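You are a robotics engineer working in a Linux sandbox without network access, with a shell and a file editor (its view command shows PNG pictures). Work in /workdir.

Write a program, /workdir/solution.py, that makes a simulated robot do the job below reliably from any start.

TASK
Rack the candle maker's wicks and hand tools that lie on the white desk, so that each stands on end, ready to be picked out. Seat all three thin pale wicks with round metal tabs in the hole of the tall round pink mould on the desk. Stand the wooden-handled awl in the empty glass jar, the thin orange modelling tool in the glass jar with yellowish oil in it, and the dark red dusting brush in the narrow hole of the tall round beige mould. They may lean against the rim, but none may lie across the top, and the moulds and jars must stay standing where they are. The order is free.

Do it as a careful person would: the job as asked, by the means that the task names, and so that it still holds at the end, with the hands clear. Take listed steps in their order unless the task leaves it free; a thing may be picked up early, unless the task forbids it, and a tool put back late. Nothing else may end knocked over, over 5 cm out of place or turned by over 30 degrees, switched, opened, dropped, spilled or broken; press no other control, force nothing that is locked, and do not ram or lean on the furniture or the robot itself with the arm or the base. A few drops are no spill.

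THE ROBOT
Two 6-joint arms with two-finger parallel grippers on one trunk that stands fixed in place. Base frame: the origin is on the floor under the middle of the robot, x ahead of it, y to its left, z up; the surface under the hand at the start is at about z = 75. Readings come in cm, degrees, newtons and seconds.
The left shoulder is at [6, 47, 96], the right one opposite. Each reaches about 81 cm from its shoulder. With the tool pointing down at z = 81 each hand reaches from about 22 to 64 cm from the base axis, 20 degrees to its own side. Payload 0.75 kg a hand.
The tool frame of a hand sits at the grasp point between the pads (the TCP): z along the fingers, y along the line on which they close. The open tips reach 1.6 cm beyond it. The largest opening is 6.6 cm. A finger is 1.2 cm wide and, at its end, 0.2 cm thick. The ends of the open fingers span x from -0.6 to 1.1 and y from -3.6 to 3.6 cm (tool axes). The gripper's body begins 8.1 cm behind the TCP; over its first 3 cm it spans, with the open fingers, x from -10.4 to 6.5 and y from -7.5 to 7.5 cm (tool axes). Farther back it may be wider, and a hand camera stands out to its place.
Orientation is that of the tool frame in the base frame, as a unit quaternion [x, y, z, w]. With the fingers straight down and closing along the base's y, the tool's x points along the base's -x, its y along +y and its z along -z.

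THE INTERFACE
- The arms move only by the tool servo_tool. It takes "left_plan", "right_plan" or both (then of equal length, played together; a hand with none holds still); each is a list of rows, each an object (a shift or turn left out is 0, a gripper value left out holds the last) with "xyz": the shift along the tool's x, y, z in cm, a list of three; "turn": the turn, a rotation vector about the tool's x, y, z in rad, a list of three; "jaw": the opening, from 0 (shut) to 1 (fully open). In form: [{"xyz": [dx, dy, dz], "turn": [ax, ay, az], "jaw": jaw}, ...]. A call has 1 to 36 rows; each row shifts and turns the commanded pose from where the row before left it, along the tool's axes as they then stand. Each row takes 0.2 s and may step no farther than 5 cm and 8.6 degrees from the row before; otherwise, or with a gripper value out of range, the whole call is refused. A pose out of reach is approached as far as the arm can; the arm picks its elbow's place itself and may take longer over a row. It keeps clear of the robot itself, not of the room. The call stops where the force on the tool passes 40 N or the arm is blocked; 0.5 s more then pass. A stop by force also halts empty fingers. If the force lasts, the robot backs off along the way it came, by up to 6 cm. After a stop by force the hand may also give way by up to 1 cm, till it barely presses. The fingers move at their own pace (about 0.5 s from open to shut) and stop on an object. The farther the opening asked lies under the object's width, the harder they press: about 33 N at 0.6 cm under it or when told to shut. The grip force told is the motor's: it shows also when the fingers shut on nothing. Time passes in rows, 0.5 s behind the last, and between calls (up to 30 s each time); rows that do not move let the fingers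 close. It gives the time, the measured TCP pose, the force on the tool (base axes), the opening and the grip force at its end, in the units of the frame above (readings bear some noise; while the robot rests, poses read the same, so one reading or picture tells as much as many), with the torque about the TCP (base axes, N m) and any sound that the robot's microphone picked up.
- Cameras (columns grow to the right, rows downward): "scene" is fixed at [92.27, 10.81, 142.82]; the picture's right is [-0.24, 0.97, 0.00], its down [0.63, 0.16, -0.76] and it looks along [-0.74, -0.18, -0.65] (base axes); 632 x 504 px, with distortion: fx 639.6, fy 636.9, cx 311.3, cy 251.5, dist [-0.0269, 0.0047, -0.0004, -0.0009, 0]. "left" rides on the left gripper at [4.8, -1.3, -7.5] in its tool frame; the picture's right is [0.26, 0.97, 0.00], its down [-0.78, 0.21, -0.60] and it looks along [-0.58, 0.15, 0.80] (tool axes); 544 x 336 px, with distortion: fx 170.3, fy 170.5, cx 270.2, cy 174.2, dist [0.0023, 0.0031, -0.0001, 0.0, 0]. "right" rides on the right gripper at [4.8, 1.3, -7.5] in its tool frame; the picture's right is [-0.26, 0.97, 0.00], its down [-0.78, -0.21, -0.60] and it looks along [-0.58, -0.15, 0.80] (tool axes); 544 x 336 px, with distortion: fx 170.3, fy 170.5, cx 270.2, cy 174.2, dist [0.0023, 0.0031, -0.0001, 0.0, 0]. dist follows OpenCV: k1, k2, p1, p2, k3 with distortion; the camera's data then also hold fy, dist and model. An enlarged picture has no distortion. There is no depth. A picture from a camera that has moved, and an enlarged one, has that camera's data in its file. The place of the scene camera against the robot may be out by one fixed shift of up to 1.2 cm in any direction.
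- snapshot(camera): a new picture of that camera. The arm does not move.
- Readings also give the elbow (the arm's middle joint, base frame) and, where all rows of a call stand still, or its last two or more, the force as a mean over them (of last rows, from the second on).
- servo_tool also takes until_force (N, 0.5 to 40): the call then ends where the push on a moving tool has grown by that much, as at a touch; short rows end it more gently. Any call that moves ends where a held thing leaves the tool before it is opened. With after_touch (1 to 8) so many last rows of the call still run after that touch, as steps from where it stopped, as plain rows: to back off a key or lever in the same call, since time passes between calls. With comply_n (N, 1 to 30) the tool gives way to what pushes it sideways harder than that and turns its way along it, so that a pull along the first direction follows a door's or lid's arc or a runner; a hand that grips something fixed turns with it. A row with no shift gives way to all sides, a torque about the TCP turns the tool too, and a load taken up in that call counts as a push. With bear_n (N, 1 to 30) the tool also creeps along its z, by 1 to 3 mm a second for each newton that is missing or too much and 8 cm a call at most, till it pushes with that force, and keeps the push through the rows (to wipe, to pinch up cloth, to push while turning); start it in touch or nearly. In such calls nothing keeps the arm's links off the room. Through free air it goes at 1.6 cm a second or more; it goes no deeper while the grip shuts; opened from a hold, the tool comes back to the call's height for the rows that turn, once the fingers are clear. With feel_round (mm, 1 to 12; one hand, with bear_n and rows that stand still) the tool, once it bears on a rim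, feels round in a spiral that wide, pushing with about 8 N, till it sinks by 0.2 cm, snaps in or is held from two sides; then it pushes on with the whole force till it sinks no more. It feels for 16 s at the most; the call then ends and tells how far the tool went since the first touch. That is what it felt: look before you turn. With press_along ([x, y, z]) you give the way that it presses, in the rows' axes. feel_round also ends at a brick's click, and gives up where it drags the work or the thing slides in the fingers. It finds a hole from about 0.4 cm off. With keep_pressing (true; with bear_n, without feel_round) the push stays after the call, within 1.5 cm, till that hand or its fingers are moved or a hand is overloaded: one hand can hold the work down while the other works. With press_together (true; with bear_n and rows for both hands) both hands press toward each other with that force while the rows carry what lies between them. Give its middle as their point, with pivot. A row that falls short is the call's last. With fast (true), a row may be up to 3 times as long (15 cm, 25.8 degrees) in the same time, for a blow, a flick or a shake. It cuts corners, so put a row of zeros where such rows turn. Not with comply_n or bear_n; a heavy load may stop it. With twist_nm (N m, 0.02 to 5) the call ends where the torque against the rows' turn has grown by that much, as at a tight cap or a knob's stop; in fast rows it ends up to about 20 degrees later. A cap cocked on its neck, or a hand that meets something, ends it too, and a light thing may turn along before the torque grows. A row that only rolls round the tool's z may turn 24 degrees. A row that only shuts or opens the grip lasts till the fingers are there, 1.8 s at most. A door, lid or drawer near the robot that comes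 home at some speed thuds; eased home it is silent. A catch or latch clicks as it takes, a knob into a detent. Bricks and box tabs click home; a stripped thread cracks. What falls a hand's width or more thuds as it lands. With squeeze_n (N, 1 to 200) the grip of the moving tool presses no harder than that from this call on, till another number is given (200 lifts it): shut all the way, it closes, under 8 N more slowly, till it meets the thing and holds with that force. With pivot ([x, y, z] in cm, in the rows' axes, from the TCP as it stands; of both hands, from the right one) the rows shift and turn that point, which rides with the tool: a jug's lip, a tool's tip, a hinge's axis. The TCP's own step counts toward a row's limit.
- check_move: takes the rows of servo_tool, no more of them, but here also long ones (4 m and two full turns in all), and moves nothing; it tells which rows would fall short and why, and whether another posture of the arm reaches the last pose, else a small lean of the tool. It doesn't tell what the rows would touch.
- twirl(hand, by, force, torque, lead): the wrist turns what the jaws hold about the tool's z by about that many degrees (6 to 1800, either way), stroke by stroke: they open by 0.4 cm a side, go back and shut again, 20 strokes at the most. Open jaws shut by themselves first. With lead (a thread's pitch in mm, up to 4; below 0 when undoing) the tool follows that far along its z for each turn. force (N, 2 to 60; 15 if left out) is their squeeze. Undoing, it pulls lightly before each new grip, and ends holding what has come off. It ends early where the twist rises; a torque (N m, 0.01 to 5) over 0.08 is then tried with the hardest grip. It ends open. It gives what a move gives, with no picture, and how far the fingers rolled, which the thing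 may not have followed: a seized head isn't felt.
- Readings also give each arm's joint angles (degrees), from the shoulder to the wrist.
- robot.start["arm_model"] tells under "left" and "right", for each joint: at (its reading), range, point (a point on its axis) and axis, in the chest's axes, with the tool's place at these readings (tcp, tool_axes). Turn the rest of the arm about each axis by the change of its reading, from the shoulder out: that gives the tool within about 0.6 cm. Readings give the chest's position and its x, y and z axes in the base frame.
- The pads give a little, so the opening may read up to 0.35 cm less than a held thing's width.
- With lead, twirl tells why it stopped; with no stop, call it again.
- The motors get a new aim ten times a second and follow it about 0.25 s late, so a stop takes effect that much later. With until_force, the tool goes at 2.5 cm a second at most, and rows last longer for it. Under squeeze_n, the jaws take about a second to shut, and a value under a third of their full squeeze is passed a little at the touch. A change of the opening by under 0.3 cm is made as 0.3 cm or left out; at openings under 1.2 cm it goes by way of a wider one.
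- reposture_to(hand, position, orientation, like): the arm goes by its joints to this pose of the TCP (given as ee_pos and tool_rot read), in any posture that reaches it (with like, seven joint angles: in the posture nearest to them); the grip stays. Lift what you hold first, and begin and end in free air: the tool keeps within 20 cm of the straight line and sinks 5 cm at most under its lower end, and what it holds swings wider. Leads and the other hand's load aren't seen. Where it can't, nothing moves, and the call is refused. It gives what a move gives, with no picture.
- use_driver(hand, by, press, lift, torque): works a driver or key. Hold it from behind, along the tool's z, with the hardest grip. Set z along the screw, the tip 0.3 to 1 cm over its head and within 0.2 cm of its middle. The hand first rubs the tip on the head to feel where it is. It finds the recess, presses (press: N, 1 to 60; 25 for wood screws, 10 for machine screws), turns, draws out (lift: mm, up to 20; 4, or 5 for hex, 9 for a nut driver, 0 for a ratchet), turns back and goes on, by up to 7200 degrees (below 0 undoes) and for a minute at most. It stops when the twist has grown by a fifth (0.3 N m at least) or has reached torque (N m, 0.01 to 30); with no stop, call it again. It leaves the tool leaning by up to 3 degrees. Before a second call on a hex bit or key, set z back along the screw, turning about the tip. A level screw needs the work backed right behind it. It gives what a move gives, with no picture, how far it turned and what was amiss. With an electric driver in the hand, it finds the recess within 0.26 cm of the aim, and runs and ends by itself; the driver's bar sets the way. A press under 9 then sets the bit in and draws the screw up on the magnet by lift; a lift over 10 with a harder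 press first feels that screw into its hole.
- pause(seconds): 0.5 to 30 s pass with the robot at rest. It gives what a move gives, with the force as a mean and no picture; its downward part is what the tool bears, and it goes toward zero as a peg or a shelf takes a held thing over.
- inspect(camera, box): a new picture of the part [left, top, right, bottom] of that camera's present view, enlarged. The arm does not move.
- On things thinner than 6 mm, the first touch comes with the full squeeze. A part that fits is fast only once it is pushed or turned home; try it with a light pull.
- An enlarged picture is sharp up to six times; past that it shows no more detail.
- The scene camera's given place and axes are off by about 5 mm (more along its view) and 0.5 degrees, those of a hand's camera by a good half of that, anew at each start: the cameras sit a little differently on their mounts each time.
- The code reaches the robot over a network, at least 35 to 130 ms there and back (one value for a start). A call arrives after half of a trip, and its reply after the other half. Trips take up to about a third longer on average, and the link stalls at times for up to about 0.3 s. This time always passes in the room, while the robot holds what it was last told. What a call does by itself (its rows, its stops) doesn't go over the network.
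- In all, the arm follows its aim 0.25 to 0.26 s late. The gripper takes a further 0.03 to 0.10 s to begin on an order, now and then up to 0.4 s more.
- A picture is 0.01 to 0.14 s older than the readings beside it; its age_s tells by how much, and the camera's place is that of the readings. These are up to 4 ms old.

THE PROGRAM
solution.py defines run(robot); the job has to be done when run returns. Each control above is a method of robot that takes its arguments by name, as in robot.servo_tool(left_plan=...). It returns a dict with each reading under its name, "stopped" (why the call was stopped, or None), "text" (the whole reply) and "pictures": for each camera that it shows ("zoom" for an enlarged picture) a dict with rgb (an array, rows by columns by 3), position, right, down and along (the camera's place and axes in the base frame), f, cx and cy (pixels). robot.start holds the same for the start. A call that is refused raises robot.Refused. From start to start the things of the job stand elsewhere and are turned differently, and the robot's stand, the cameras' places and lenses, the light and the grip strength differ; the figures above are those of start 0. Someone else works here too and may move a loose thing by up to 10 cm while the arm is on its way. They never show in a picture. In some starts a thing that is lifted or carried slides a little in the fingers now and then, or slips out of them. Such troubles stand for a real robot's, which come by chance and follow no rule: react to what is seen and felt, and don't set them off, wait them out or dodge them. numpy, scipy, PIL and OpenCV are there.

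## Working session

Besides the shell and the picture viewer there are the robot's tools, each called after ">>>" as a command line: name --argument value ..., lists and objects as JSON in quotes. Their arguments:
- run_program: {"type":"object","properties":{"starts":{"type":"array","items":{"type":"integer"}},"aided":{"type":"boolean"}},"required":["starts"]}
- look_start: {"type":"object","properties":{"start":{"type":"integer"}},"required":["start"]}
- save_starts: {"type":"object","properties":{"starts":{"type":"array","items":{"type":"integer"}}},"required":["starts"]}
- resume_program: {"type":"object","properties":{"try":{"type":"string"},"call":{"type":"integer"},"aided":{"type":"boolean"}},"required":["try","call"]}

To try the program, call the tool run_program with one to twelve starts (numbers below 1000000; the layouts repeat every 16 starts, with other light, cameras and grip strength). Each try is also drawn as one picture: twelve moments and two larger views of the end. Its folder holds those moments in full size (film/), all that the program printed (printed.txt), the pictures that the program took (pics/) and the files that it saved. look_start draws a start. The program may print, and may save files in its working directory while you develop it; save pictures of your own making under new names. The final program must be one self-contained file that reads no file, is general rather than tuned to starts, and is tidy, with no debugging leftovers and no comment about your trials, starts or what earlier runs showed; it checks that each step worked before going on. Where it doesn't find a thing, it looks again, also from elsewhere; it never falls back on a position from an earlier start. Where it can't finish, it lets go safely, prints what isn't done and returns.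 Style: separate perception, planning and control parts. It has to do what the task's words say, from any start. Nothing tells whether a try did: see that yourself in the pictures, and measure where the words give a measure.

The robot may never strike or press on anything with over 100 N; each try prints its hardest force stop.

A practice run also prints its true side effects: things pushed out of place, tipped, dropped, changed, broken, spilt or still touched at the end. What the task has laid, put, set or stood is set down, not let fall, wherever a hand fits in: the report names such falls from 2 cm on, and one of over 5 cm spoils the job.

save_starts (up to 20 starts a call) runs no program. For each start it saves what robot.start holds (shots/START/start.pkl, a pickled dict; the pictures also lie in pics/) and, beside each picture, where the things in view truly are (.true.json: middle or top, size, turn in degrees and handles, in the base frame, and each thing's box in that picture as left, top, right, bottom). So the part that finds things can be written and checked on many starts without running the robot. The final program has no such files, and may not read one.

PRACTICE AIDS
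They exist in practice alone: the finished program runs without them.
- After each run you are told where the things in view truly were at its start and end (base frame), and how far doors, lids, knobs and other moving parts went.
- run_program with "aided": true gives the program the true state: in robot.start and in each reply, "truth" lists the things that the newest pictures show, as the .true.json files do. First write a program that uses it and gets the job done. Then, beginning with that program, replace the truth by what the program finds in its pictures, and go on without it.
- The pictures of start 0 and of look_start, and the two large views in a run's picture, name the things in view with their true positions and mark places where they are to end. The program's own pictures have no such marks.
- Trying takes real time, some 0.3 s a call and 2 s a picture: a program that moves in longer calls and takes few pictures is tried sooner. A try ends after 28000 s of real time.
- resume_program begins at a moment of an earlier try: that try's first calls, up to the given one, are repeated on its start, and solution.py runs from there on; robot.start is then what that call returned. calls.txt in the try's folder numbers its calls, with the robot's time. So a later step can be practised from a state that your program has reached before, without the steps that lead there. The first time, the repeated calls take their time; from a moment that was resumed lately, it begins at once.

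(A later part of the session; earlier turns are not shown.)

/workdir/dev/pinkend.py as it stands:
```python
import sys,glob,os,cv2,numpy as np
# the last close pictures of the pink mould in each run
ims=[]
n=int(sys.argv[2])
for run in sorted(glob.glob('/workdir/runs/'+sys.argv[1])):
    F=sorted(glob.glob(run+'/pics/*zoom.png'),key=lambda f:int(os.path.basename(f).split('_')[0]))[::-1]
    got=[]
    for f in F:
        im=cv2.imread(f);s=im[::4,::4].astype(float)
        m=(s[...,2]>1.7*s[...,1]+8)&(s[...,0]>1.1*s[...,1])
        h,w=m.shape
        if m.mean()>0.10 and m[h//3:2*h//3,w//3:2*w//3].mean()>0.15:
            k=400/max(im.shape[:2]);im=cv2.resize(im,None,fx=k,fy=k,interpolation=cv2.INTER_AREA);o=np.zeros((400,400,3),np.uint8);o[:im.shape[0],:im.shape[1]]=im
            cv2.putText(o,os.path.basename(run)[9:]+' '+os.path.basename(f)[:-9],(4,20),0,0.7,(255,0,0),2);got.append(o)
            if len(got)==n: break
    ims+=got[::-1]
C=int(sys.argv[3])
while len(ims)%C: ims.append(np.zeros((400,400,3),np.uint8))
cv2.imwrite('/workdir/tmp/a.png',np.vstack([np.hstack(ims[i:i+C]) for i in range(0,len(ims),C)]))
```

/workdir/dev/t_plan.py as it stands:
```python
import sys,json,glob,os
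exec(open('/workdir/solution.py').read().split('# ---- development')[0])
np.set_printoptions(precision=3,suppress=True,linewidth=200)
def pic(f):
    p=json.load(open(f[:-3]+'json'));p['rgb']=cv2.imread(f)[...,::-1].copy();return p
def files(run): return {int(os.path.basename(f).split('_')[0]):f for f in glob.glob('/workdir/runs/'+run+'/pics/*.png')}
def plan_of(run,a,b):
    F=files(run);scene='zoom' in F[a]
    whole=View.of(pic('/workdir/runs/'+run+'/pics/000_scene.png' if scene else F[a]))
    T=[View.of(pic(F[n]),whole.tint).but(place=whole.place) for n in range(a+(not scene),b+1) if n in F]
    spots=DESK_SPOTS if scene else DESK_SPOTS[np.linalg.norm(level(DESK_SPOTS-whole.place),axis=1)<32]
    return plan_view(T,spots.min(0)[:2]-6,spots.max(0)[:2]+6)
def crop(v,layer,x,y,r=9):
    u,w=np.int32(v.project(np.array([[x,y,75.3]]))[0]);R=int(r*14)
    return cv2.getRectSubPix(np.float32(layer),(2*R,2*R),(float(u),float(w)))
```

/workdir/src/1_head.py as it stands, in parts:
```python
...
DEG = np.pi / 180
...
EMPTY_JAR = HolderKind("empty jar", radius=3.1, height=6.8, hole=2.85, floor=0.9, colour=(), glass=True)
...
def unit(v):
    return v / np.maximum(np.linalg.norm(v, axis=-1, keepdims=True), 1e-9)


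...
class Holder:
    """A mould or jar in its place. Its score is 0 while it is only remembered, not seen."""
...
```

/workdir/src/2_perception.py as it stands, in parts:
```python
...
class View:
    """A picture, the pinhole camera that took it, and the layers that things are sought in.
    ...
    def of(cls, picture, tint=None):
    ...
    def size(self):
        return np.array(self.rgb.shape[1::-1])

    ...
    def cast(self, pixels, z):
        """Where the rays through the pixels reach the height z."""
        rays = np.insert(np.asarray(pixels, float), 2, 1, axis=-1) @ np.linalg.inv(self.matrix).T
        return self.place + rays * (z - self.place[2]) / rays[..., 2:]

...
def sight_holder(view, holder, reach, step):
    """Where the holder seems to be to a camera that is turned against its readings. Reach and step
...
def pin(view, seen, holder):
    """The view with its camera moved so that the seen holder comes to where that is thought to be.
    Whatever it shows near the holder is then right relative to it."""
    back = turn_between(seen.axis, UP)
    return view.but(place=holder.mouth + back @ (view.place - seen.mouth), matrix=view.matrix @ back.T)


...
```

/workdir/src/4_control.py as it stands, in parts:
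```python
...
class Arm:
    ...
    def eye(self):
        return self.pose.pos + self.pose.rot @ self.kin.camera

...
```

View /workdir/tmp/a.png

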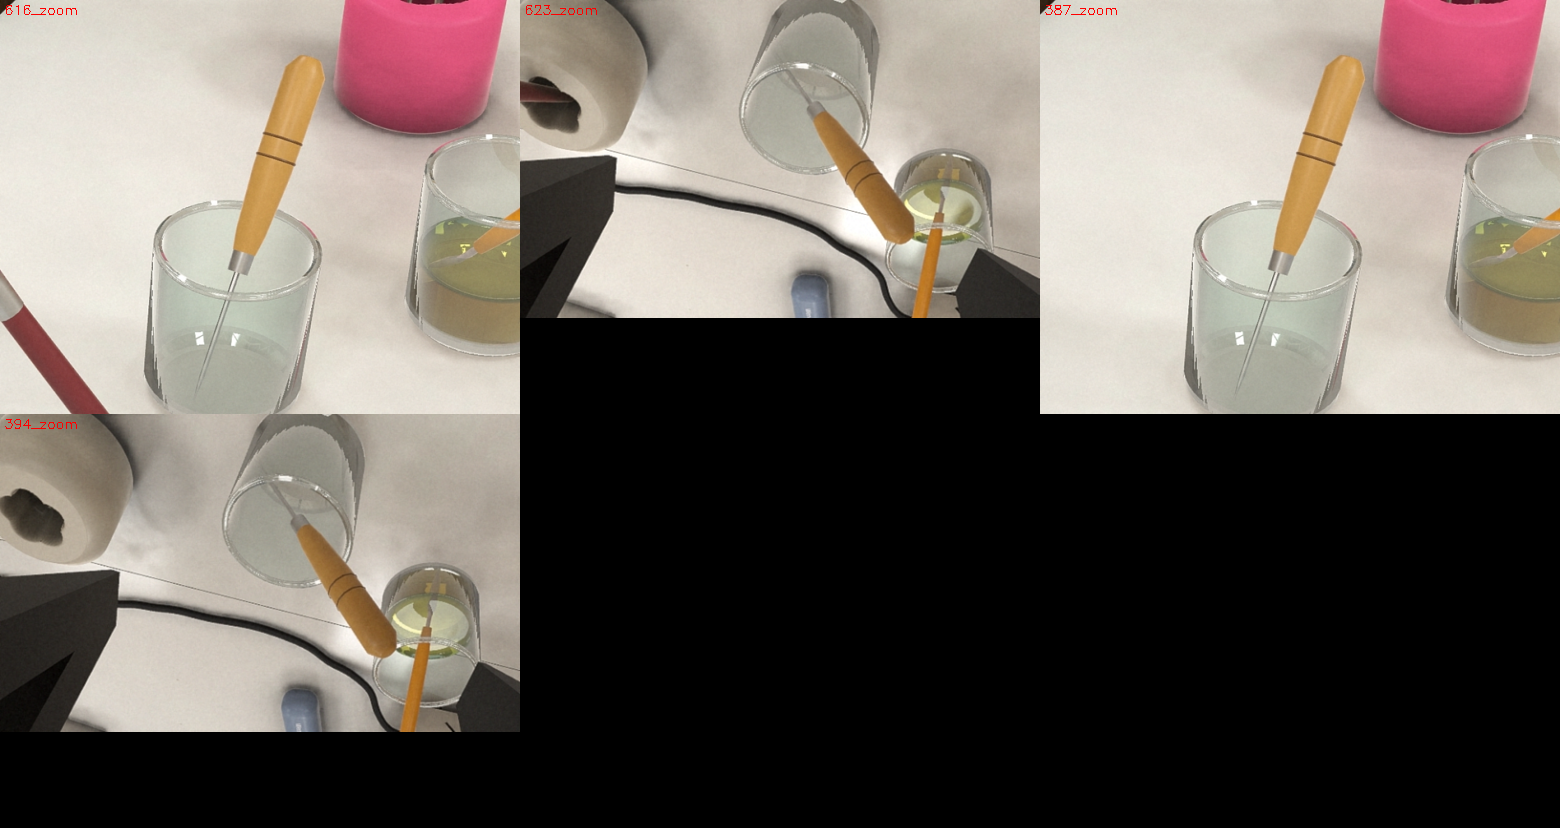

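```bash
cd /workdir && cat > dev/t_tri935.py <<'E'
exec(open('/workdir/dev/t_plan.py').read())
F=files('086_start935');jar=Holder(EMPTY_JAR,np.array([44,4,81.8]))
ws=View.of(pic('runs/086_start935/pics/000_scene.png'));wl=View.of(pic(F[622]))
V=[]
for n,w in((616,ws),(623,wl)):
    v=View.of(pic(F[n]),w.tint)
    s=sight_holder(v,jar,(4,4,7*DEG if n==623 else .3*DEG),(.17,.17,3.5*DEG if n==623 else .3*DEG))
    r=4*DEG if n==623 else .3*DEG
    s=sight_holder(v,s,(.6,.6,r,2),(.12,.12,r/2,1));print(s.score);V.append(pin(v,s,jar))
def tri(a,b):
    A=[];B=[]
    for v,p in zip(V,(a,b)):
        d=unit(v.cast(np.array(p)*v.size[0]/520,70)-v.place);M=np.eye(3)-np.outer(d,d);A.append(M);B.append(M@v.place)
    x,res,*_=np.linalg.lstsq(np.vstack(A),np.hstack(B),rcond=None);return x,np.sqrt(res)
f,e1=tri((238,273),(292,105));g,e2=tri((278,153),(346,181));t,e3=tri((196,395),(263,66))
a=unit(g-f);print(f,g,t,e1,e2,e3,np.degrees(np.arccos(a[2])),f-5.1*a,f+1.8*a)
E
python dev/t_tri935.py
```

```text
0.8038660452009442
0.7250892882235972
[43.97  4.24 80.44] [44.074  7.262 84.388] [44.297  1.87  76.576] [0.137] [0.17] [0.763] 37.443996324357464 [43.862  1.141 76.391] [44.008  5.334 81.869]
```

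>>> run_program --starts '[20002,31411,47828,58213,69654,70007,123448,234569,345674,456779,567884,678909]'

```text
start 20002: the program ran to its end; ended at 463 s after 590 calls; force stops 0; side effects: none; picture: runs/087_start20002/film.png
truly, at the start (base frame, cm): tabbed wick middle [27.0, 20.0, 75.3], turned -90.0 degrees; tall pink tulip mould middle [52.3, 21.1, 78.0], turned 78.0 degrees; tabbed wick middle [37.0, 12.0, 75.4], turned -90.0 degrees; tabbed wick middle [27.0, 28.0, 75.3], turned -90.0 degrees; wooden awl middle [32.2, 3.8, 75.7], turned 133.0 degrees; empty candle jar middle [44.0, -1.0, 78.4], turned -90.0 degrees; orange modelling tool middle [44.2, -7.6, 75.5], turned -6.0 degrees; empty candle jar middle [54.2, 8.1, 78.4], turned -179.0 degrees; dusting brush middle [36.0, -34.2, 75.6], turned -111.0 degrees; tall rosebud mould middle [44.9, -20.0, 78.0], turned 107.0 degrees; warming plate cord middle [59.9, -24.0, 75.7]
truly, at the end (base frame, cm): tabbed wick middle [53.1, 21.1, 82.0], turned -176.0 degrees; tall pink tulip mould middle [52.3, 21.1, 78.0], turned 78.0 degrees; tabbed wick middle [51.9, 20.8, 82.0], turned 156.0 degrees; tabbed wick middle [52.4, 22.4, 82.0], turned 126.0 degrees; wooden awl middle [43.3, 0.4, 81.2], turned -60.0 degrees; empty candle jar middle [44.0, -1.0, 78.4], turned -90.0 degrees; orange modelling tool middle [51.5, 8.0, 82.4], turned -1.0 degrees; empty candle jar middle [54.2, 8.1, 78.4], turned -179.0 degrees; dusting brush middle [44.0, -16.2, 84.8], turned 102.0 degrees; tall rosebud mould middle [44.9, -20.0, 78.0], turned 107.0 degrees; small weighing cup middle [16.5, 67.5, 77.3], turned -90.0 degrees; warming plate cord middle [59.9, -24.0, 75.7]
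truly, parts that move: fan button slides from 0 (shut) to 2 (open) mm: -0 at the start, -0 to -0 on the way, -0 at the end; fan rotor turns from 0 (shut) to 360 (open) degrees: 0 at the start, 0 to 0 on the way, 0 at the end; dial turns from 0 (shut) to 355 (open) degrees: 0 at the start, 0 to 0 on the way, 0 at the end
All wicks and tools stand in their holders.

start 31411: the program ran to its end; ended at 462 s after 598 calls; force stops 0; side effects: none; picture: runs/087_start31411/film.png
truly, at the start (base frame, cm): tabbed wick middle [32.0, 20.0, 75.3], turned -90.0 degrees; tall pink tulip mould middle [49.6, 23.8, 78.0], turned 20.0 degrees; tabbed wick middle [42.0, 12.0, 75.4], turned -90.0 degrees; tabbed wick middle [32.0, 28.0, 75.3], turned -90.0 degrees; wooden awl middle [34.4, 4.4, 75.7], turned -176.0 degrees; empty candle jar middle [49.0, -1.0, 78.4], turned -90.0 degrees; orange modelling tool middle [36.4, -10.3, 75.5], turned -91.0 degrees; empty candle jar middle [57.8, 3.8, 78.4], turned -157.0 degrees; dusting brush middle [43.0, -32.0, 75.6], turned -145.0 degrees; tall rosebud mould middle [44.9, -12.8, 78.0], turned 7.0 degrees; warming plate cord middle [64.9, -24.0, 75.7]
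truly, at the end (base frame, cm): tabbed wick middle [49.1, 25.5, 82.0], turned 75.0 degrees; tall pink tulip mould middle [49.6, 23.8, 78.0], turned 20.0 degrees; tabbed wick middle [50.2, 23.7, 82.0], turned 167.0 degrees; tabbed wick middle [49.0, 23.4, 82.0], turned 19.0 degrees; wooden awl middle [49.0, 0.5, 81.2], turned -90.0 degrees; empty candle jar middle [49.0, -1.0, 78.4], turned -90.0 degrees; orange modelling tool middle [59.4, 6.0, 82.4], turned -129.0 degrees; empty candle jar middle [57.8, 3.8, 78.4], turned -157.0 degrees; dusting brush middle [42.9, -9.4, 84.8], turned 122.0 degrees; tall rosebud mould middle [44.9, -12.8, 78.0], turned 7.0 degrees; small weighing cup middle [21.5, 67.5, 77.3], turned -90.0 degrees
truly, parts that move: fan button slides from 0 (shut) to 2 (open) mm: -0 at the start, -0 to -0 on the way, -0 at the end; fan rotor turns from 0 (shut) to 360 (open) degrees: 0 at the start, 0 to 0 on the way, 0 at the end; dial turns from 0 (shut) to 355 (open) degrees: 0 at the start, 0 to 0 on the way, 0 at the end
All wicks and tools stand in their holders.

start 47828: the program ran to its end; ended at 494 s after 608 calls; force stops 0; side effects: none; picture: runs/087_start47828/film.png
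truly, at the start (base frame, cm): tabbed wick middle [27.0, 20.0, 75.3], turned -90.0 degrees; tall pink tulip mould middle [46.2, 22.1, 78.0], turned -108.0 degrees; tabbed wick middle [37.0, 12.0, 75.4], turned -90.0 degrees; tabbed wick middle [27.0, 28.0, 75.3], turned -90.0 degrees; wooden awl middle [34.8, -1.1, 75.7], turned -46.0 degrees; empty candle jar middle [52.9, 1.8, 78.4], turned -91.0 degrees; orange modelling tool middle [24.3, -22.5, 75.5], turned -98.0 degrees; empty candle jar middle [48.0, 11.1, 78.4], turned 66.0 degrees; dusting brush middle [32.0, -42.9, 75.6], turned -76.0 degrees; tall rosebud mould middle [43.1, -12.7, 78.0], turned -71.0 degrees; warming plate cord middle [59.9, -24.0, 75.7]
truly, at the end (base frame, cm): tabbed wick middle [47.0, 20.6, 82.0], turned -140.0 degrees; tall pink tulip mould middle [46.2, 22.1, 78.0], turned -108.0 degrees; tabbed wick middle [46.8, 20.3, 81.8], turned 177.0 degrees; tabbed wick middle [46.7, 23.0, 82.0], turned -132.0 degrees; wooden awl middle [51.4, 1.9, 81.2], turned -3.0 degrees; empty candle jar middle [52.9, 1.8, 78.4], turned -91.0 degrees; orange modelling tool middle [46.9, 8.6, 82.4], turned 66.0 degrees; empty candle jar middle [48.0, 11.1, 78.4], turned 66.0 degrees; dusting brush middle [44.9, -16.2, 84.8], turned -64.0 degrees; tall rosebud mould middle [43.1, -12.7, 78.0], turned -71.0 degrees
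truly, parts that move: fan rotor turns from 0 (shut) to 360 (open) degrees: 0 at the start, 0 to 0 on the way, 0 at the end; fan button slides from 0 (shut) to 2 (open) mm: -0 at the start, -0 to -0 on the way, -0 at the end; warming plate minus key slides from 0 (shut) to 2 (open) mm: -0 at the start, -0 to -0 on the way, -0 at the end; warming plate plus key slides from 0 (shut) to 2 (open) mm: -0 at the start, -0 to -0 on the way, -0 at the end; red warming plate switch turns from -10 (shut) to 10 (open) degrees: -10 at the start, -10 to -10 on the way, -10 at the end; top drawer unit drawer slides from 0 (shut) to 535 (open) mm: 0 at the start, 0 to 0 on the way, 0 at the end; wick case lid turns from 0 (shut) to 125 (open) degrees: -0 at the start, -0 to -0 on the way, -0 at the end; dial turns from 0 (shut) to 355 (open) degrees: 0 at the start, 0 to 0 on the way, 0 at the end
All wicks and tools stand in their holders.

start 58213: the program ran to its end; ended at 697 s after 987 calls; force stops 0; side effects: none; picture: runs/087_start58213/film.png
truly, at the start (base frame, cm): tabbed wick middle [27.0, 30.0, 75.3], turned -90.0 degrees; tall pink tulip mould middle [53.3, 32.2, 78.0], turned 34.0 degrees; tabbed wick middle [37.0, 22.0, 75.4], turned -90.0 degrees; tabbed wick middle [27.0, 38.0, 75.3], turned -90.0 degrees; wooden awl middle [31.3, 14.0, 75.7], turned 172.0 degrees; empty candle jar middle [48.2, 6.4, 78.4], turned 43.0 degrees; orange modelling tool middle [31.2, 3.7, 75.5], turned -162.0 degrees; empty candle jar middle [49.4, 20.5, 78.4], turned 178.0 degrees; dusting brush middle [32.3, -28.5, 75.6], turned -91.0 degrees; tall rosebud mould middle [51.0, -5.7, 78.0], turned 12.0 degrees; warming plate cord middle [59.9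, -14.0, 75.7]
truly, at the end (base frame, cm): tabbed wick middle [53.3, 31.4, 82.0], turned 79.0 degrees; tall pink tulip mould middle [53.3, 32.2, 78.0], turned 34.0 degrees; tabbed wick middle [53.8, 32.9, 82.0], turned -142.0 degrees; tabbed wick middle [51.4, 32.2, 81.9], turned 114.0 degrees; wooden awl middle [47.1, 5.3, 81.2], turned 56.0 degrees; empty candle jar middle [48.2, 6.4, 78.4], turned 43.0 degrees; orange modelling tool middle [52.1, 20.4, 82.4], turned 178.0 degrees; empty candle jar middle [49.4, 20.5, 78.4], turned 178.0 degrees; dusting brush middle [54.0, -8.3, 84.8], turned -38.0 degrees; tall rosebud mould middle [51.0, -5.7, 78.0], turned 12.0 degrees
truly, parts that move: fan button slides from 0 (shut) to 2 (open) mm: -0 at the start, -0 to -0 on the way, -0 at the end; fan rotor turns from 0 (shut) to 360 (open) degrees: 0 at the start, 0 to 0 on the way, 0 at the end; dial turns from 0 (shut) to 355 (open) degrees: 0 at the start, 0 to 0 on the way, 0 at the end; wick case lid turns from 0 (shut) to 125 (open) degrees: -0 at the start, -0 to -0 on the way, -0 at the end; red warming plate switch turns from -10 (shut) to 10 (open) degrees: -10 at the start, -10 to -10 on the way, -10 at the end
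Trying again: the wick caught on its way in
Trying again: the modelling tool is not where it was seen
Trying again: the pink mould is no longer seen in its place
Not done: 1 wick not seen standing in the pink mould.

start 69654: the program ran to its end; ended at 496 s after 595 calls; force stops 0; side effects: none; picture: runs/087_start69654/film.png
truly, at the start (base frame, cm): tabbed wick middle [27.0, 25.0, 75.3], turned -90.0 degrees; tall pink tulip mould middle [52.5, 28.8, 78.0], turned -105.0 degrees; tabbed wick middle [37.0, 17.0, 75.4], turned -90.0 degrees; tabbed wick middle [27.0, 33.0, 75.3], turned -90.0 degrees; wooden awl middle [28.9, 4.5, 75.7], turned 0.0 degrees; empty candle jar middle [52.3, 2.5, 78.4], turned -44.0 degrees; orange modelling tool middle [37.5, -9.2, 75.5], turned -81.0 degrees; empty candle jar middle [53.3, 14.4, 78.4], turned -76.0 degrees; dusting brush middle [35.2, -34.0, 75.6], turned -129.0 degrees; tall rosebud mould middle [46.3, -10.0, 78.0], turned 129.0 degrees; warming plate cord middle [59.9, -19.0, 75.7]
truly, at the end (base frame, cm): tabbed wick middle [51.9, 28.4, 82.0], turned 130.0 degrees; tall pink tulip mould middle [52.5, 28.8, 78.0], turned -105.0 degrees; tabbed wick middle [53.2, 28.8, 82.0], turned 101.0 degrees; tabbed wick middle [52.1, 29.8, 82.0], turned 79.0 degrees; wooden awl middle [51.5, 1.2, 81.2], turned 58.0 degrees; empty candle jar middle [52.3, 2.5, 78.4], turned -44.0 degrees; orange modelling tool middle [56.0, 14.6, 82.4], turned -177.0 degrees; empty candle jar middle [53.3, 14.4, 78.4], turned -76.0 degrees; dusting brush middle [46.1, -6.1, 84.8], turned 93.0 degrees; tall rosebud mould middle [46.3, -10.0, 78.0], turned 129.0 degrees
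truly, parts that move: fan button slides from 0 (shut) to 2 (open) mm: -0 at the start, -0 to -0 on the way, -0 at the end; fan rotor turns from 0 (shut) to 360 (open) degrees: 0 at the start, 0 to 0 on the way, 0 at the end; dial turns from 0 (shut) to 355 (open) degrees: 0 at the start, 0 to 0 on the way, 0 at the end
All wicks and tools stand in their holders.

start 70007: the program ran to its end; ended at 550 s after 610 calls; force stops 0; side effects: none; picture: runs/087_start70007/film.png
truly, at the start (base frame, cm): tabbed wick middle [27.0, 25.0, 75.3], turned -90.0 degrees; tall pink tulip mould middle [42.8, 28.1, 78.0], turned -115.0 degrees; tabbed wick middle [37.0, 17.0, 75.4], turned -90.0 degrees; tabbed wick middle [27.0, 33.0, 75.3], turned -90.0 degrees; wooden awl middle [24.6, -6.9, 75.7], turned -93.0 degrees; empty candle jar middle [44.0, 4.0, 78.4], turned -90.0 degrees; orange modelling tool middle [36.3, -10.9, 75.5], turned -85.0 degrees; empty candle jar middle [51.2, 13.6, 78.4], turned -160.0 degrees; dusting brush middle [41.4, -32.5, 75.6], turned -86.0 degrees; tall rosebud mould middle [47.6, -9.2, 78.0], turned -177.0 degrees; warming plate cord middle [59.9, -19.0, 75.7]
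truly, at the end (base frame, cm): tabbed wick middle [43.5, 27.8, 82.0], turned 22.0 degrees; tall pink tulip mould middle [42.8, 28.1, 78.0], turned -115.0 degrees; tabbed wick middle [42.1, 28.2, 82.0], turned 96.0 degrees; tabbed wick middle [43.5, 29.8, 82.0], turned 8.0 degrees; wooden awl middle [44.6, 2.6, 81.2], turned 116.0 degrees; empty candle jar middle [44.0, 4.0, 78.4], turned -90.0 degrees; orange modelling tool middle [53.9, 13.1, 82.4], turned 172.0 degrees; empty candle jar middle [51.2, 13.6, 78.4], turned -160.0 degrees; dusting brush middle [50.8, -11.5, 84.8], turned -35.0 degrees; tall rosebud mould middle [47.6, -9.2, 78.0], turned -177.0 degrees; warming plate middle [68.8, 31.3, 80.4], turned -88.0 degrees
truly, parts that move: fan button slides from 0 (shut) to 2 (open) mm: -0 at the start, -0 to -0 on the way, -0 at the end; fan rotor turns from 0 (shut) to 360 (open) degrees: 0 at the start, 0 to 0 on the way, 0 at the end; top drawer unit drawer slides from 0 (shut) to 535 (open) mm: 0 at the start, 0 to 0 on the way, 0 at the end; dial turns from 0 (shut) to 355 (open) degrees: 0 at the start, 0 to 0 on the way, 0 at the end; wick case lid turns from 0 (shut) to 125 (open) degrees: -0 at the start, -0 to -0 on the way, -0 at the end
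All wicks and tools stand in their holders.

start 123448: the program ran to its end; ended at 541 s after 604 calls; force stops 0; side effects: none; picture: runs/087_start123448/film.png
truly, at the start (base frame, cm): tabbed wick middle [27.0, 25.0, 75.3], turned -90.0 degrees; tall pink tulip mould middle [47.5, 27.8, 78.0], turned -65.0 degrees; tabbed wick middle [37.0, 17.0, 75.4], turned -90.0 degrees; tabbed wick middle [27.0, 33.0, 75.3], turned -90.0 degrees; wooden awl middle [29.5, 6.6, 75.7], turned 162.0 degrees; empty candle jar middle [44.0, 4.0, 78.4], turned -90.0 degrees; orange modelling tool middle [32.1, -8.1, 75.5], turned -104.0 degrees; empty candle jar middle [52.3, 17.2, 78.4], turned 82.0 degrees; dusting brush middle [26.4, -9.3, 75.6], turned 98.0 degrees; tall rosebud mould middle [48.2, -12.0, 78.0], turned -117.0 degrees; warming plate cord middle [59.9, -19.0, 75.7]; warming plate middle [68.8, 31.3, 80.4], turned -88.0 degrees; fan button middle [70.4, 9.1, 77.9], slid to -0.0 (shut 0.0, open 0.2)
truly, at the end (base frame, cm): tabbed wick middle [48.2, 27.4, 82.0], turned 26.0 degrees; tall pink tulip mould middle [47.5, 27.8, 78.0], turned -65.0 degrees; tabbed wick middle [46.6, 27.7, 82.0], turned -179.0 degrees; tabbed wick middle [48.0, 29.5, 82.0], turned 61.0 degrees; wooden awl middle [44.7, 2.7, 81.2], turned 117.0 degrees; empty candle jar middle [44.0, 4.0, 78.4], turned -90.0 degrees; orange modelling tool middle [55.0, 17.4, 82.4], turned -177.0 degrees; empty candle jar middle [52.3, 17.2, 78.4], turned 82.0 degrees; dusting brush middle [51.0, -14.6, 84.9], turned -38.0 degrees; tall rosebud mould middle [48.2, -12.0, 78.0], turned -117.0 degrees
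truly, parts that move: fan button slides from 0 (shut) to 2 (open) mm: -0 at the start, -0 to -0 on the way, -0 at the end; fan rotor turns from 0 (shut) to 360 (open) degrees: 0 at the start, 0 to 0 on the way, 0 at the end; top drawer unit drawer slides from 0 (shut) to 535 (open) mm: 0 at the start, 0 to 0 on the way, 0 at the end; dial turns from 0 (shut) to 355 (open) degrees: 0 at the start, 0 to 0 on the way, 0 at the end; wick case lid turns from 0 (shut) to 125 (open) degrees: -0 at the start, -0 to -0 on the way, -0 at the end
Trying again: the pink mould is no longer seen in its place
All wicks and tools stand in their holders.

start 234569: the program ran to its end; ended at 499 s after 589 calls; force stops 0; side effects: none; picture: runs/087_start234569/film.png
truly, at the start (base frame, cm): tabbed wick middle [27.0, 20.0, 75.3], turned -90.0 degrees; tall pink tulip mould middle [40.6, 23.8, 78.0], turned -111.0 degrees; tabbed wick middle [37.0, 12.0, 75.4], turned -90.0 degrees; tabbed wick middle [27.0, 28.0, 75.3], turned -90.0 degrees; wooden awl middle [28.8, 5.8, 75.7], turned -171.0 degrees; empty candle jar middle [44.0, -1.0, 78.4], turned -90.0 degrees; orange modelling tool middle [30.4, -8.0, 75.5], turned -173.0 degrees; empty candle jar middle [51.5, 12.1, 78.4], turned 102.0 degrees; dusting brush middle [35.3, -36.3, 75.6], turned -32.0 degrees; tall rosebud mould middle [50.1, -19.4, 78.0], turned 167.0 degrees; warming plate middle [68.8, 26.3, 80.4], turned -88.0 degrees; warming plate cord middle [59.9, -24.0, 75.7]
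truly, at the end (base frame, cm): tabbed wick middle [40.9, 23.1, 82.0], turned 50.0 degrees; tall pink tulip mould middle [40.6, 23.8, 78.0], turned -111.0 degrees; tabbed wick middle [41.6, 24.4, 82.0], turned -176.0 degrees; tabbed wick middle [39.3, 25.0, 82.0], turned 80.0 degrees; wooden awl middle [44.6, 0.4, 81.2], turned -115.0 degrees; empty candle jar middle [44.0, -1.0, 78.4], turned -90.0 degrees; orange modelling tool middle [54.2, 12.0, 82.4], turned -4.0 degrees; empty candle jar middle [51.5, 12.1, 78.4], turned 102.0 degrees; dusting brush middle [47.6, -16.4, 84.9], turned 125.0 degrees; tall rosebud mould middle [50.1, -19.4, 78.0], turned 167.0 degrees; small weighing cup middle [16.5, 67.5, 77.3], turned -90.0 degrees
truly, parts that move: fan button slides from 0 (shut) to 2 (open) mm: -0 at the start, -0 to -0 on the way, -0 at the end; fan rotor turns from 0 (shut) to 360 (open) degrees: 0 at the start, 0 to 0 on the way, 0 at the end; dial turns from 0 (shut) to 355 (open) degrees: 0 at the start, 0 to 0 on the way, 0 at the end
All wicks and tools stand in their holders.

start 345674: the program ran to its end; ended at 462 s after 617 calls; force stops 0; side effects: none; picture: runs/087_start345674/film.png
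truly, at the start (base frame, cm): tabbed wick middle [27.0, 20.0, 75.3], turned -90.0 degrees; tall pink tulip mould middle [54.2, 23.5, 78.0], turned 104.0 degrees; tabbed wick middle [37.0, 12.0, 75.4], turned -90.0 degrees; tabbed wick middle [27.0, 28.0, 75.3], turned -90.0 degrees; wooden awl middle [26.1, -8.1, 75.7], turned -96.0 degrees; empty candle jar middle [44.0, -1.0, 78.4], turned -90.0 degrees; orange modelling tool middle [35.0, -0.3, 75.5], turned 77.0 degrees; empty candle jar middle [51.5, 13.7, 78.4], turned -111.0 degrees; dusting brush middle [40.3, -37.2, 75.6], turned -8.0 degrees; tall rosebud mould middle [52.1, -11.3, 78.0], turned -21.0 degrees; warming plate cord middle [59.9, -24.0, 75.7]
truly, at the end (base frame, cm): tabbed wick middle [54.6, 22.9, 82.0], turned 114.0 degrees; tall pink tulip mould middle [54.2, 23.5, 78.0], turned 105.0 degrees; tabbed wick middle [54.2, 24.3, 82.0], turned 127.0 degrees; tabbed wick middle [52.4, 23.2, 82.0], turned 109.0 degrees; wooden awl middle [44.7, -2.3, 81.2], turned 116.0 degrees; empty candle jar middle [44.0, -1.0, 78.4], turned -90.0 degrees; orange modelling tool middle [53.7, 12.2, 82.4], turned -34.0 degrees; empty candle jar middle [51.5, 13.7, 78.4], turned -111.0 degrees; dusting brush middle [55.6, -13.2, 84.8], turned -30.0 degrees; tall rosebud mould middle [52.1, -11.3, 78.0], turned -21.0 degrees; warming plate cord middle [59.9, -24.0, 75.7]
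truly, parts that move: fan button slides from 0 (shut) to 2 (open) mm: -0 at the start, -0 to -0 on the way, -0 at the end; fan rotor turns from 0 (shut) to 360 (open) degrees: 0 at the start, 0 to 0 on the way, 0 at the end; dial turns from 0 (shut) to 355 (open) degrees: 0 at the start, 0 to 0 on the way, 0 at the end; wick case lid turns from 0 (shut) to 125 (open) degrees: -0 at the start, -0 to -0 on the way, -0 at the end
All wicks and tools stand in their holders.

start 456779: the program ran to its end; ended at 530 s after 605 calls; force stops 0; side effects: none; picture: runs/087_start456779/film.png
truly, at the start (base frame, cm): tabbed wick middle [32.0, 25.0, 75.3], turned -90.0 degrees; tall pink tulip mould middle [54.6, 25.6, 78.0], turned 164.0 degrees; tabbed wick middle [42.0, 17.0, 75.4], turned -90.0 degrees; tabbed wick middle [32.0, 33.0, 75.3], turned -90.0 degrees; wooden awl middle [30.2, -4.2, 75.7], turned -105.0 degrees; empty candle jar middle [47.3, -6.6, 78.4], turned -13.0 degrees; orange modelling tool middle [49.6, 4.0, 75.5], turned 6.0 degrees; empty candle jar middle [50.0, 13.0, 78.4], turned -90.0 degrees; dusting brush middle [39.9, -18.9, 75.6], turned 9.0 degrees; tall rosebud mould middle [55.2, -18.8, 78.0], turned -132.0 degrees; warming plate cord middle [64.9, -19.0, 75.7]
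truly, at the end (base frame, cm): tabbed wick middle [53.9, 26.7, 82.0], turned 22.0 degrees; tall pink tulip mould middle [54.6, 25.6, 78.0], turned 164.0 degrees; tabbed wick middle [54.0, 25.3, 82.0], turned 171.0 degrees; tabbed wick middle [55.2, 26.0, 82.0], turned 52.0 degrees; wooden awl middle [47.3, -5.1, 81.2], turned -90.0 degrees; empty candle jar middle [47.3, -6.6, 78.4], turned -13.0 degrees; orange modelling tool middle [50.0, 10.2, 82.4], turned 86.0 degrees; empty candle jar middle [50.0, 13.0, 78.4], turned -90.0 degrees; dusting brush middle [54.8, -22.8, 84.8], turned -93.0 degrees; tall rosebud mould middle [55.2, -18.8, 78.0], turned -132.0 degrees
truly, parts that move: fan rotor turns from 0 (shut) to 360 (open) degrees: 0 at the start, 0 to 0 on the way, 0 at the end; fan button slides from 0 (shut) to 2 (open) mm: -0 at the start, -0 to -0 on the way, -0 at the end; warming plate plus key slides from 0 (shut) to 2 (open) mm: -0 at the start, -0 to -0 on the way, -0 at the end; dial turns from 0 (shut) to 355 (open) degrees: 0 at the start, 0 to 0 on the way, 0 at the end; wick case lid turns from 0 (shut) to 125 (open) degrees: -0 at the start, -0 to -0 on the way, -0 at the end; warming plate minus key slides from 0 (shut) to 2 (open) mm: -0 at the start, -0 to -0 on the way, -0 at the end
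All wicks and tools stand in their holders.

start 567884: the program ran to its end; ended at 453 s after 603 calls; force stops 0; side effects: none; picture: runs/087_start567884/film.png
truly, at the start (base frame, cm): tabbed wick middle [27.0, 20.0, 75.3], turned -90.0 degrees; tall pink tulip mould middle [43.8, 21.1, 78.0], turned 163.0 degrees; tabbed wick middle [37.0, 12.0, 75.4], turned -90.0 degrees; tabbed wick middle [27.0, 28.0, 75.3], turned -90.0 degrees; wooden awl middle [35.7, 20.9, 75.7], turned 99.0 degrees; empty candle jar middle [49.4, -3.7, 78.4], turned 95.0 degrees; orange modelling tool middle [31.0, -3.8, 75.5], turned -147.0 degrees; empty candle jar middle [53.2, 16.9, 78.4], turned -174.0 degrees; dusting brush middle [39.5, -25.5, 75.6], turned 1.0 degrees; tall rosebud mould middle [43.7, -16.6, 78.0], turned 86.0 degrees
truly, at the end (base frame, cm): tabbed wick middle [42.5, 21.4, 82.0], turned 114.0 degrees; tall pink tulip mould middle [43.8, 21.1, 78.0], turned 163.0 degrees; tabbed wick middle [45.0, 20.4, 82.0], turned 159.0 degrees; tabbed wick middle [43.7, 20.9, 82.0], turned -9.0 degrees; wooden awl middle [48.9, -2.3, 81.2], turned -80.0 degrees; empty candle jar middle [49.4, -3.7, 78.4], turned 95.0 degrees; orange modelling tool middle [55.6, 18.2, 82.4], turned -150.0 degrees; empty candle jar middle [53.2, 16.9, 78.4], turned -174.0 degrees; dusting brush middle [42.8, -12.8, 84.8], turned 103.0 degrees; tall rosebud mould middle [43.7, -16.6, 78.0], turned 86.0 degrees; small weighing cup middle [16.5, 67.5, 77.3], turned -90.0 degrees; warming plate cord middle [59.9, -24.0, 75.7]
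truly, parts that move: fan button slides from 0 (shut) to 2 (open) mm: -0 at the start, -0 to -0 on the way, -0 at the end; fan rotor turns from 0 (shut) to 360 (open) degrees: 0 at the start, 0 to 0 on the way, 0 at the end; dial turns from 0 (shut) to 355 (open) degrees: 0 at the start, 0 to 0 on the way, 0 at the end; wick case lid turns from 0 (shut) to 125 (open) degrees: -0 at the start, -0 to -0 on the way, -0 at the end
All wicks and tools stand in their holders.

start 678909: the program ran to its end; ended at 497 s after 609 calls; force stops 0; side effects: none; picture: runs/087_start678909/film.png
truly, at the start (base frame, cm): tabbed wick middle [27.0, 20.0, 75.3], turned -90.0 degrees; tall pink tulip mould middle [41.9, 22.3, 78.0], turned 168.0 degrees; tabbed wick middle [37.0, 12.0, 75.4], turned -90.0 degrees; tabbed wick middle [27.0, 28.0, 75.3], turned -90.0 degrees; wooden awl middle [28.8, 4.8, 75.7], turned 39.0 degrees; empty candle jar middle [51.4, -1.3, 78.4], turned 7.0 degrees; orange modelling tool middle [33.1, -11.1, 75.5], turned -73.0 degrees; empty candle jar middle [53.2, 9.5, 78.4], turned 85.0 degrees; dusting brush middle [44.7, -28.2, 75.6], turned 38.0 degrees; tall rosebud mould middle [47.6, -16.9, 78.0], turned -92.0 degrees; warming plate middle [68.8, 26.3, 80.4], turned -88.0 degrees
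truly, at the end (base frame, cm): tabbed wick middle [42.6, 21.9, 82.0], turned 43.0 degrees; tall pink tulip mould middle [41.9, 22.3, 78.0], turned 168.0 degrees; tabbed wick middle [42.3, 24.1, 82.0], turned 92.0 degrees; tabbed wick middle [41.3, 22.2, 82.0], turned -4.0 degrees; wooden awl middle [50.5, -0.1, 81.2], turned -58.0 degrees; empty candle jar middle [51.4, -1.3, 78.4], turned 7.0 degrees; orange modelling tool middle [55.3, 11.2, 82.4], turned -143.0 degrees; empty candle jar middle [53.2, 9.5, 78.4], turned 85.0 degrees; dusting brush middle [46.0, -13.4, 84.9], turned 110.0 degrees; tall rosebud mould middle [47.6, -16.9, 78.0], turned -92.0 degrees; small weighing cup middle [16.5, 67.5, 77.3], turned -90.0 degrees; warming plate cord middle [59.9, -24.0, 75.7]
truly, parts that move: fan button slides from 0 (shut) to 2 (open) mm: -0 at the start, -0 to -0 on the way, -0 at the end; fan rotor turns from 0 (shut) to 360 (open) degrees: 0 at the start, 0 to 0 on the way, 0 at the end; dial turns from 0 (shut) to 355 (open) degrees: 0 at the start, 0 to 0 on the way, 0 at the end; wick case lid turns from 0 (shut) to 125 (open) degrees: -0 at the start, -0 to -0 on the way, -0 at the end
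Trying again: the brush is not where it was seen
All wicks and tools stand in their holders.
```

```bash
cd /workdir && python dev/pinkend.py '087_start58213' 12 4
```

```text
(no output)
```

View /workdir/tmp/a.png

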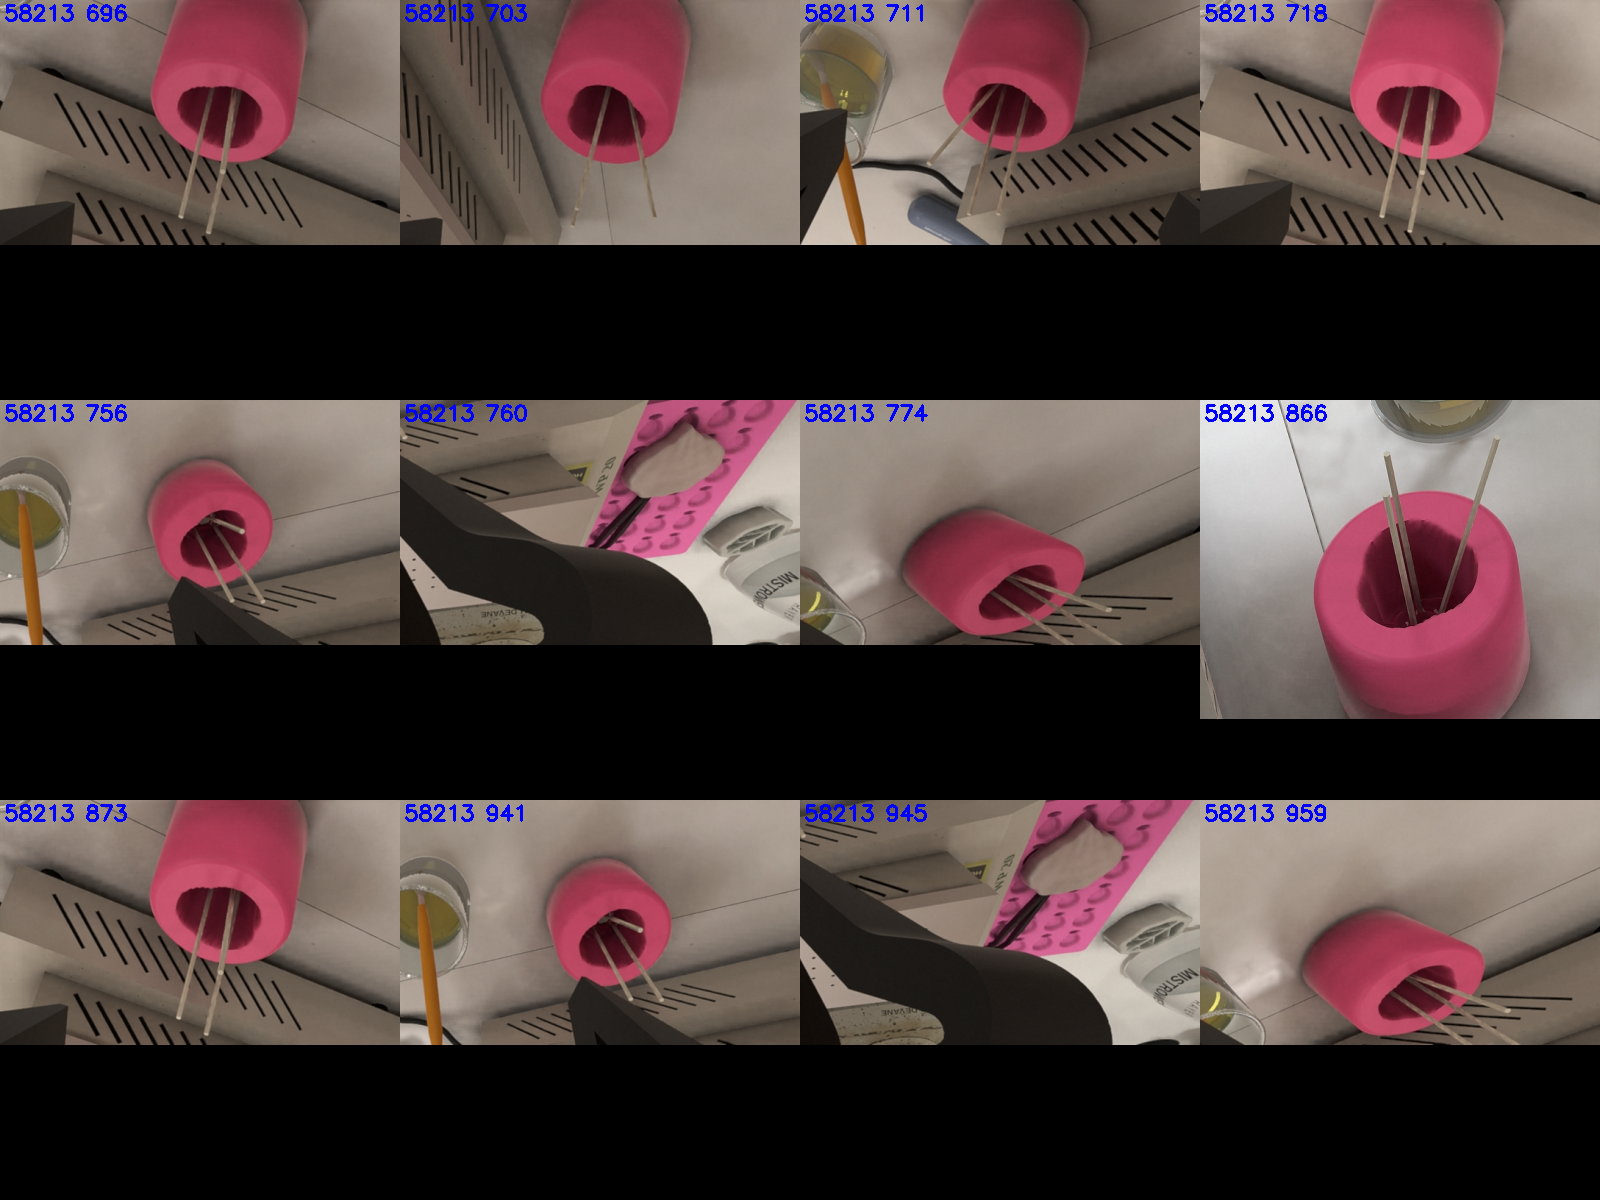

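```bash
cd /workdir && md5sum solution.py runs/08[567]_*/solution.py | cut -d' ' -f1 | sort | uniq -c; awk 'length>120' solution.py | wc -l; grep -nE "open\(|pickle|truth|imwrite|TODO|start [0-9]" solution.py; grep -n "print(" solution.py; echo "tries with a retry: $(grep -l 'Trying again' runs/08[567]_*/printed.txt | wc -l) of $(ls -d runs/08[567]_* | wc -l)"; cat runs/08[567]_*/printed.txt | sort | uniq -c | sort -rn; python -m py_compile solution.py
```

```text
     37 4c7a6b4e29b54ec4f7f89de56a7ae6a4
0
1750:                print(f"Trying again: {setback}")
1783:                print(f"Trying again: {setback}")
1786:            print(f"Not done: {self.desk.missing(kind)} {kind.name} not seen standing in the {kind.holder.name}.")
1788:            print("All wicks and tools stand in their holders.")
tries with a retry: 11 of 36
     35 All wicks and tools stand in their holders.
      5 Trying again: the wick is not where it was seen
      5 Trying again: the modelling tool is not where it was seen
      5 Trying again: the brush is not where it was seen
      2 Trying again: the wick caught on its way in
      2 Trying again: the pink mould is no longer seen in its place
      1 Trying again: the awl is not where it was seen
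      1 Not done: 1 wick not seen standing in the pink mould.
```

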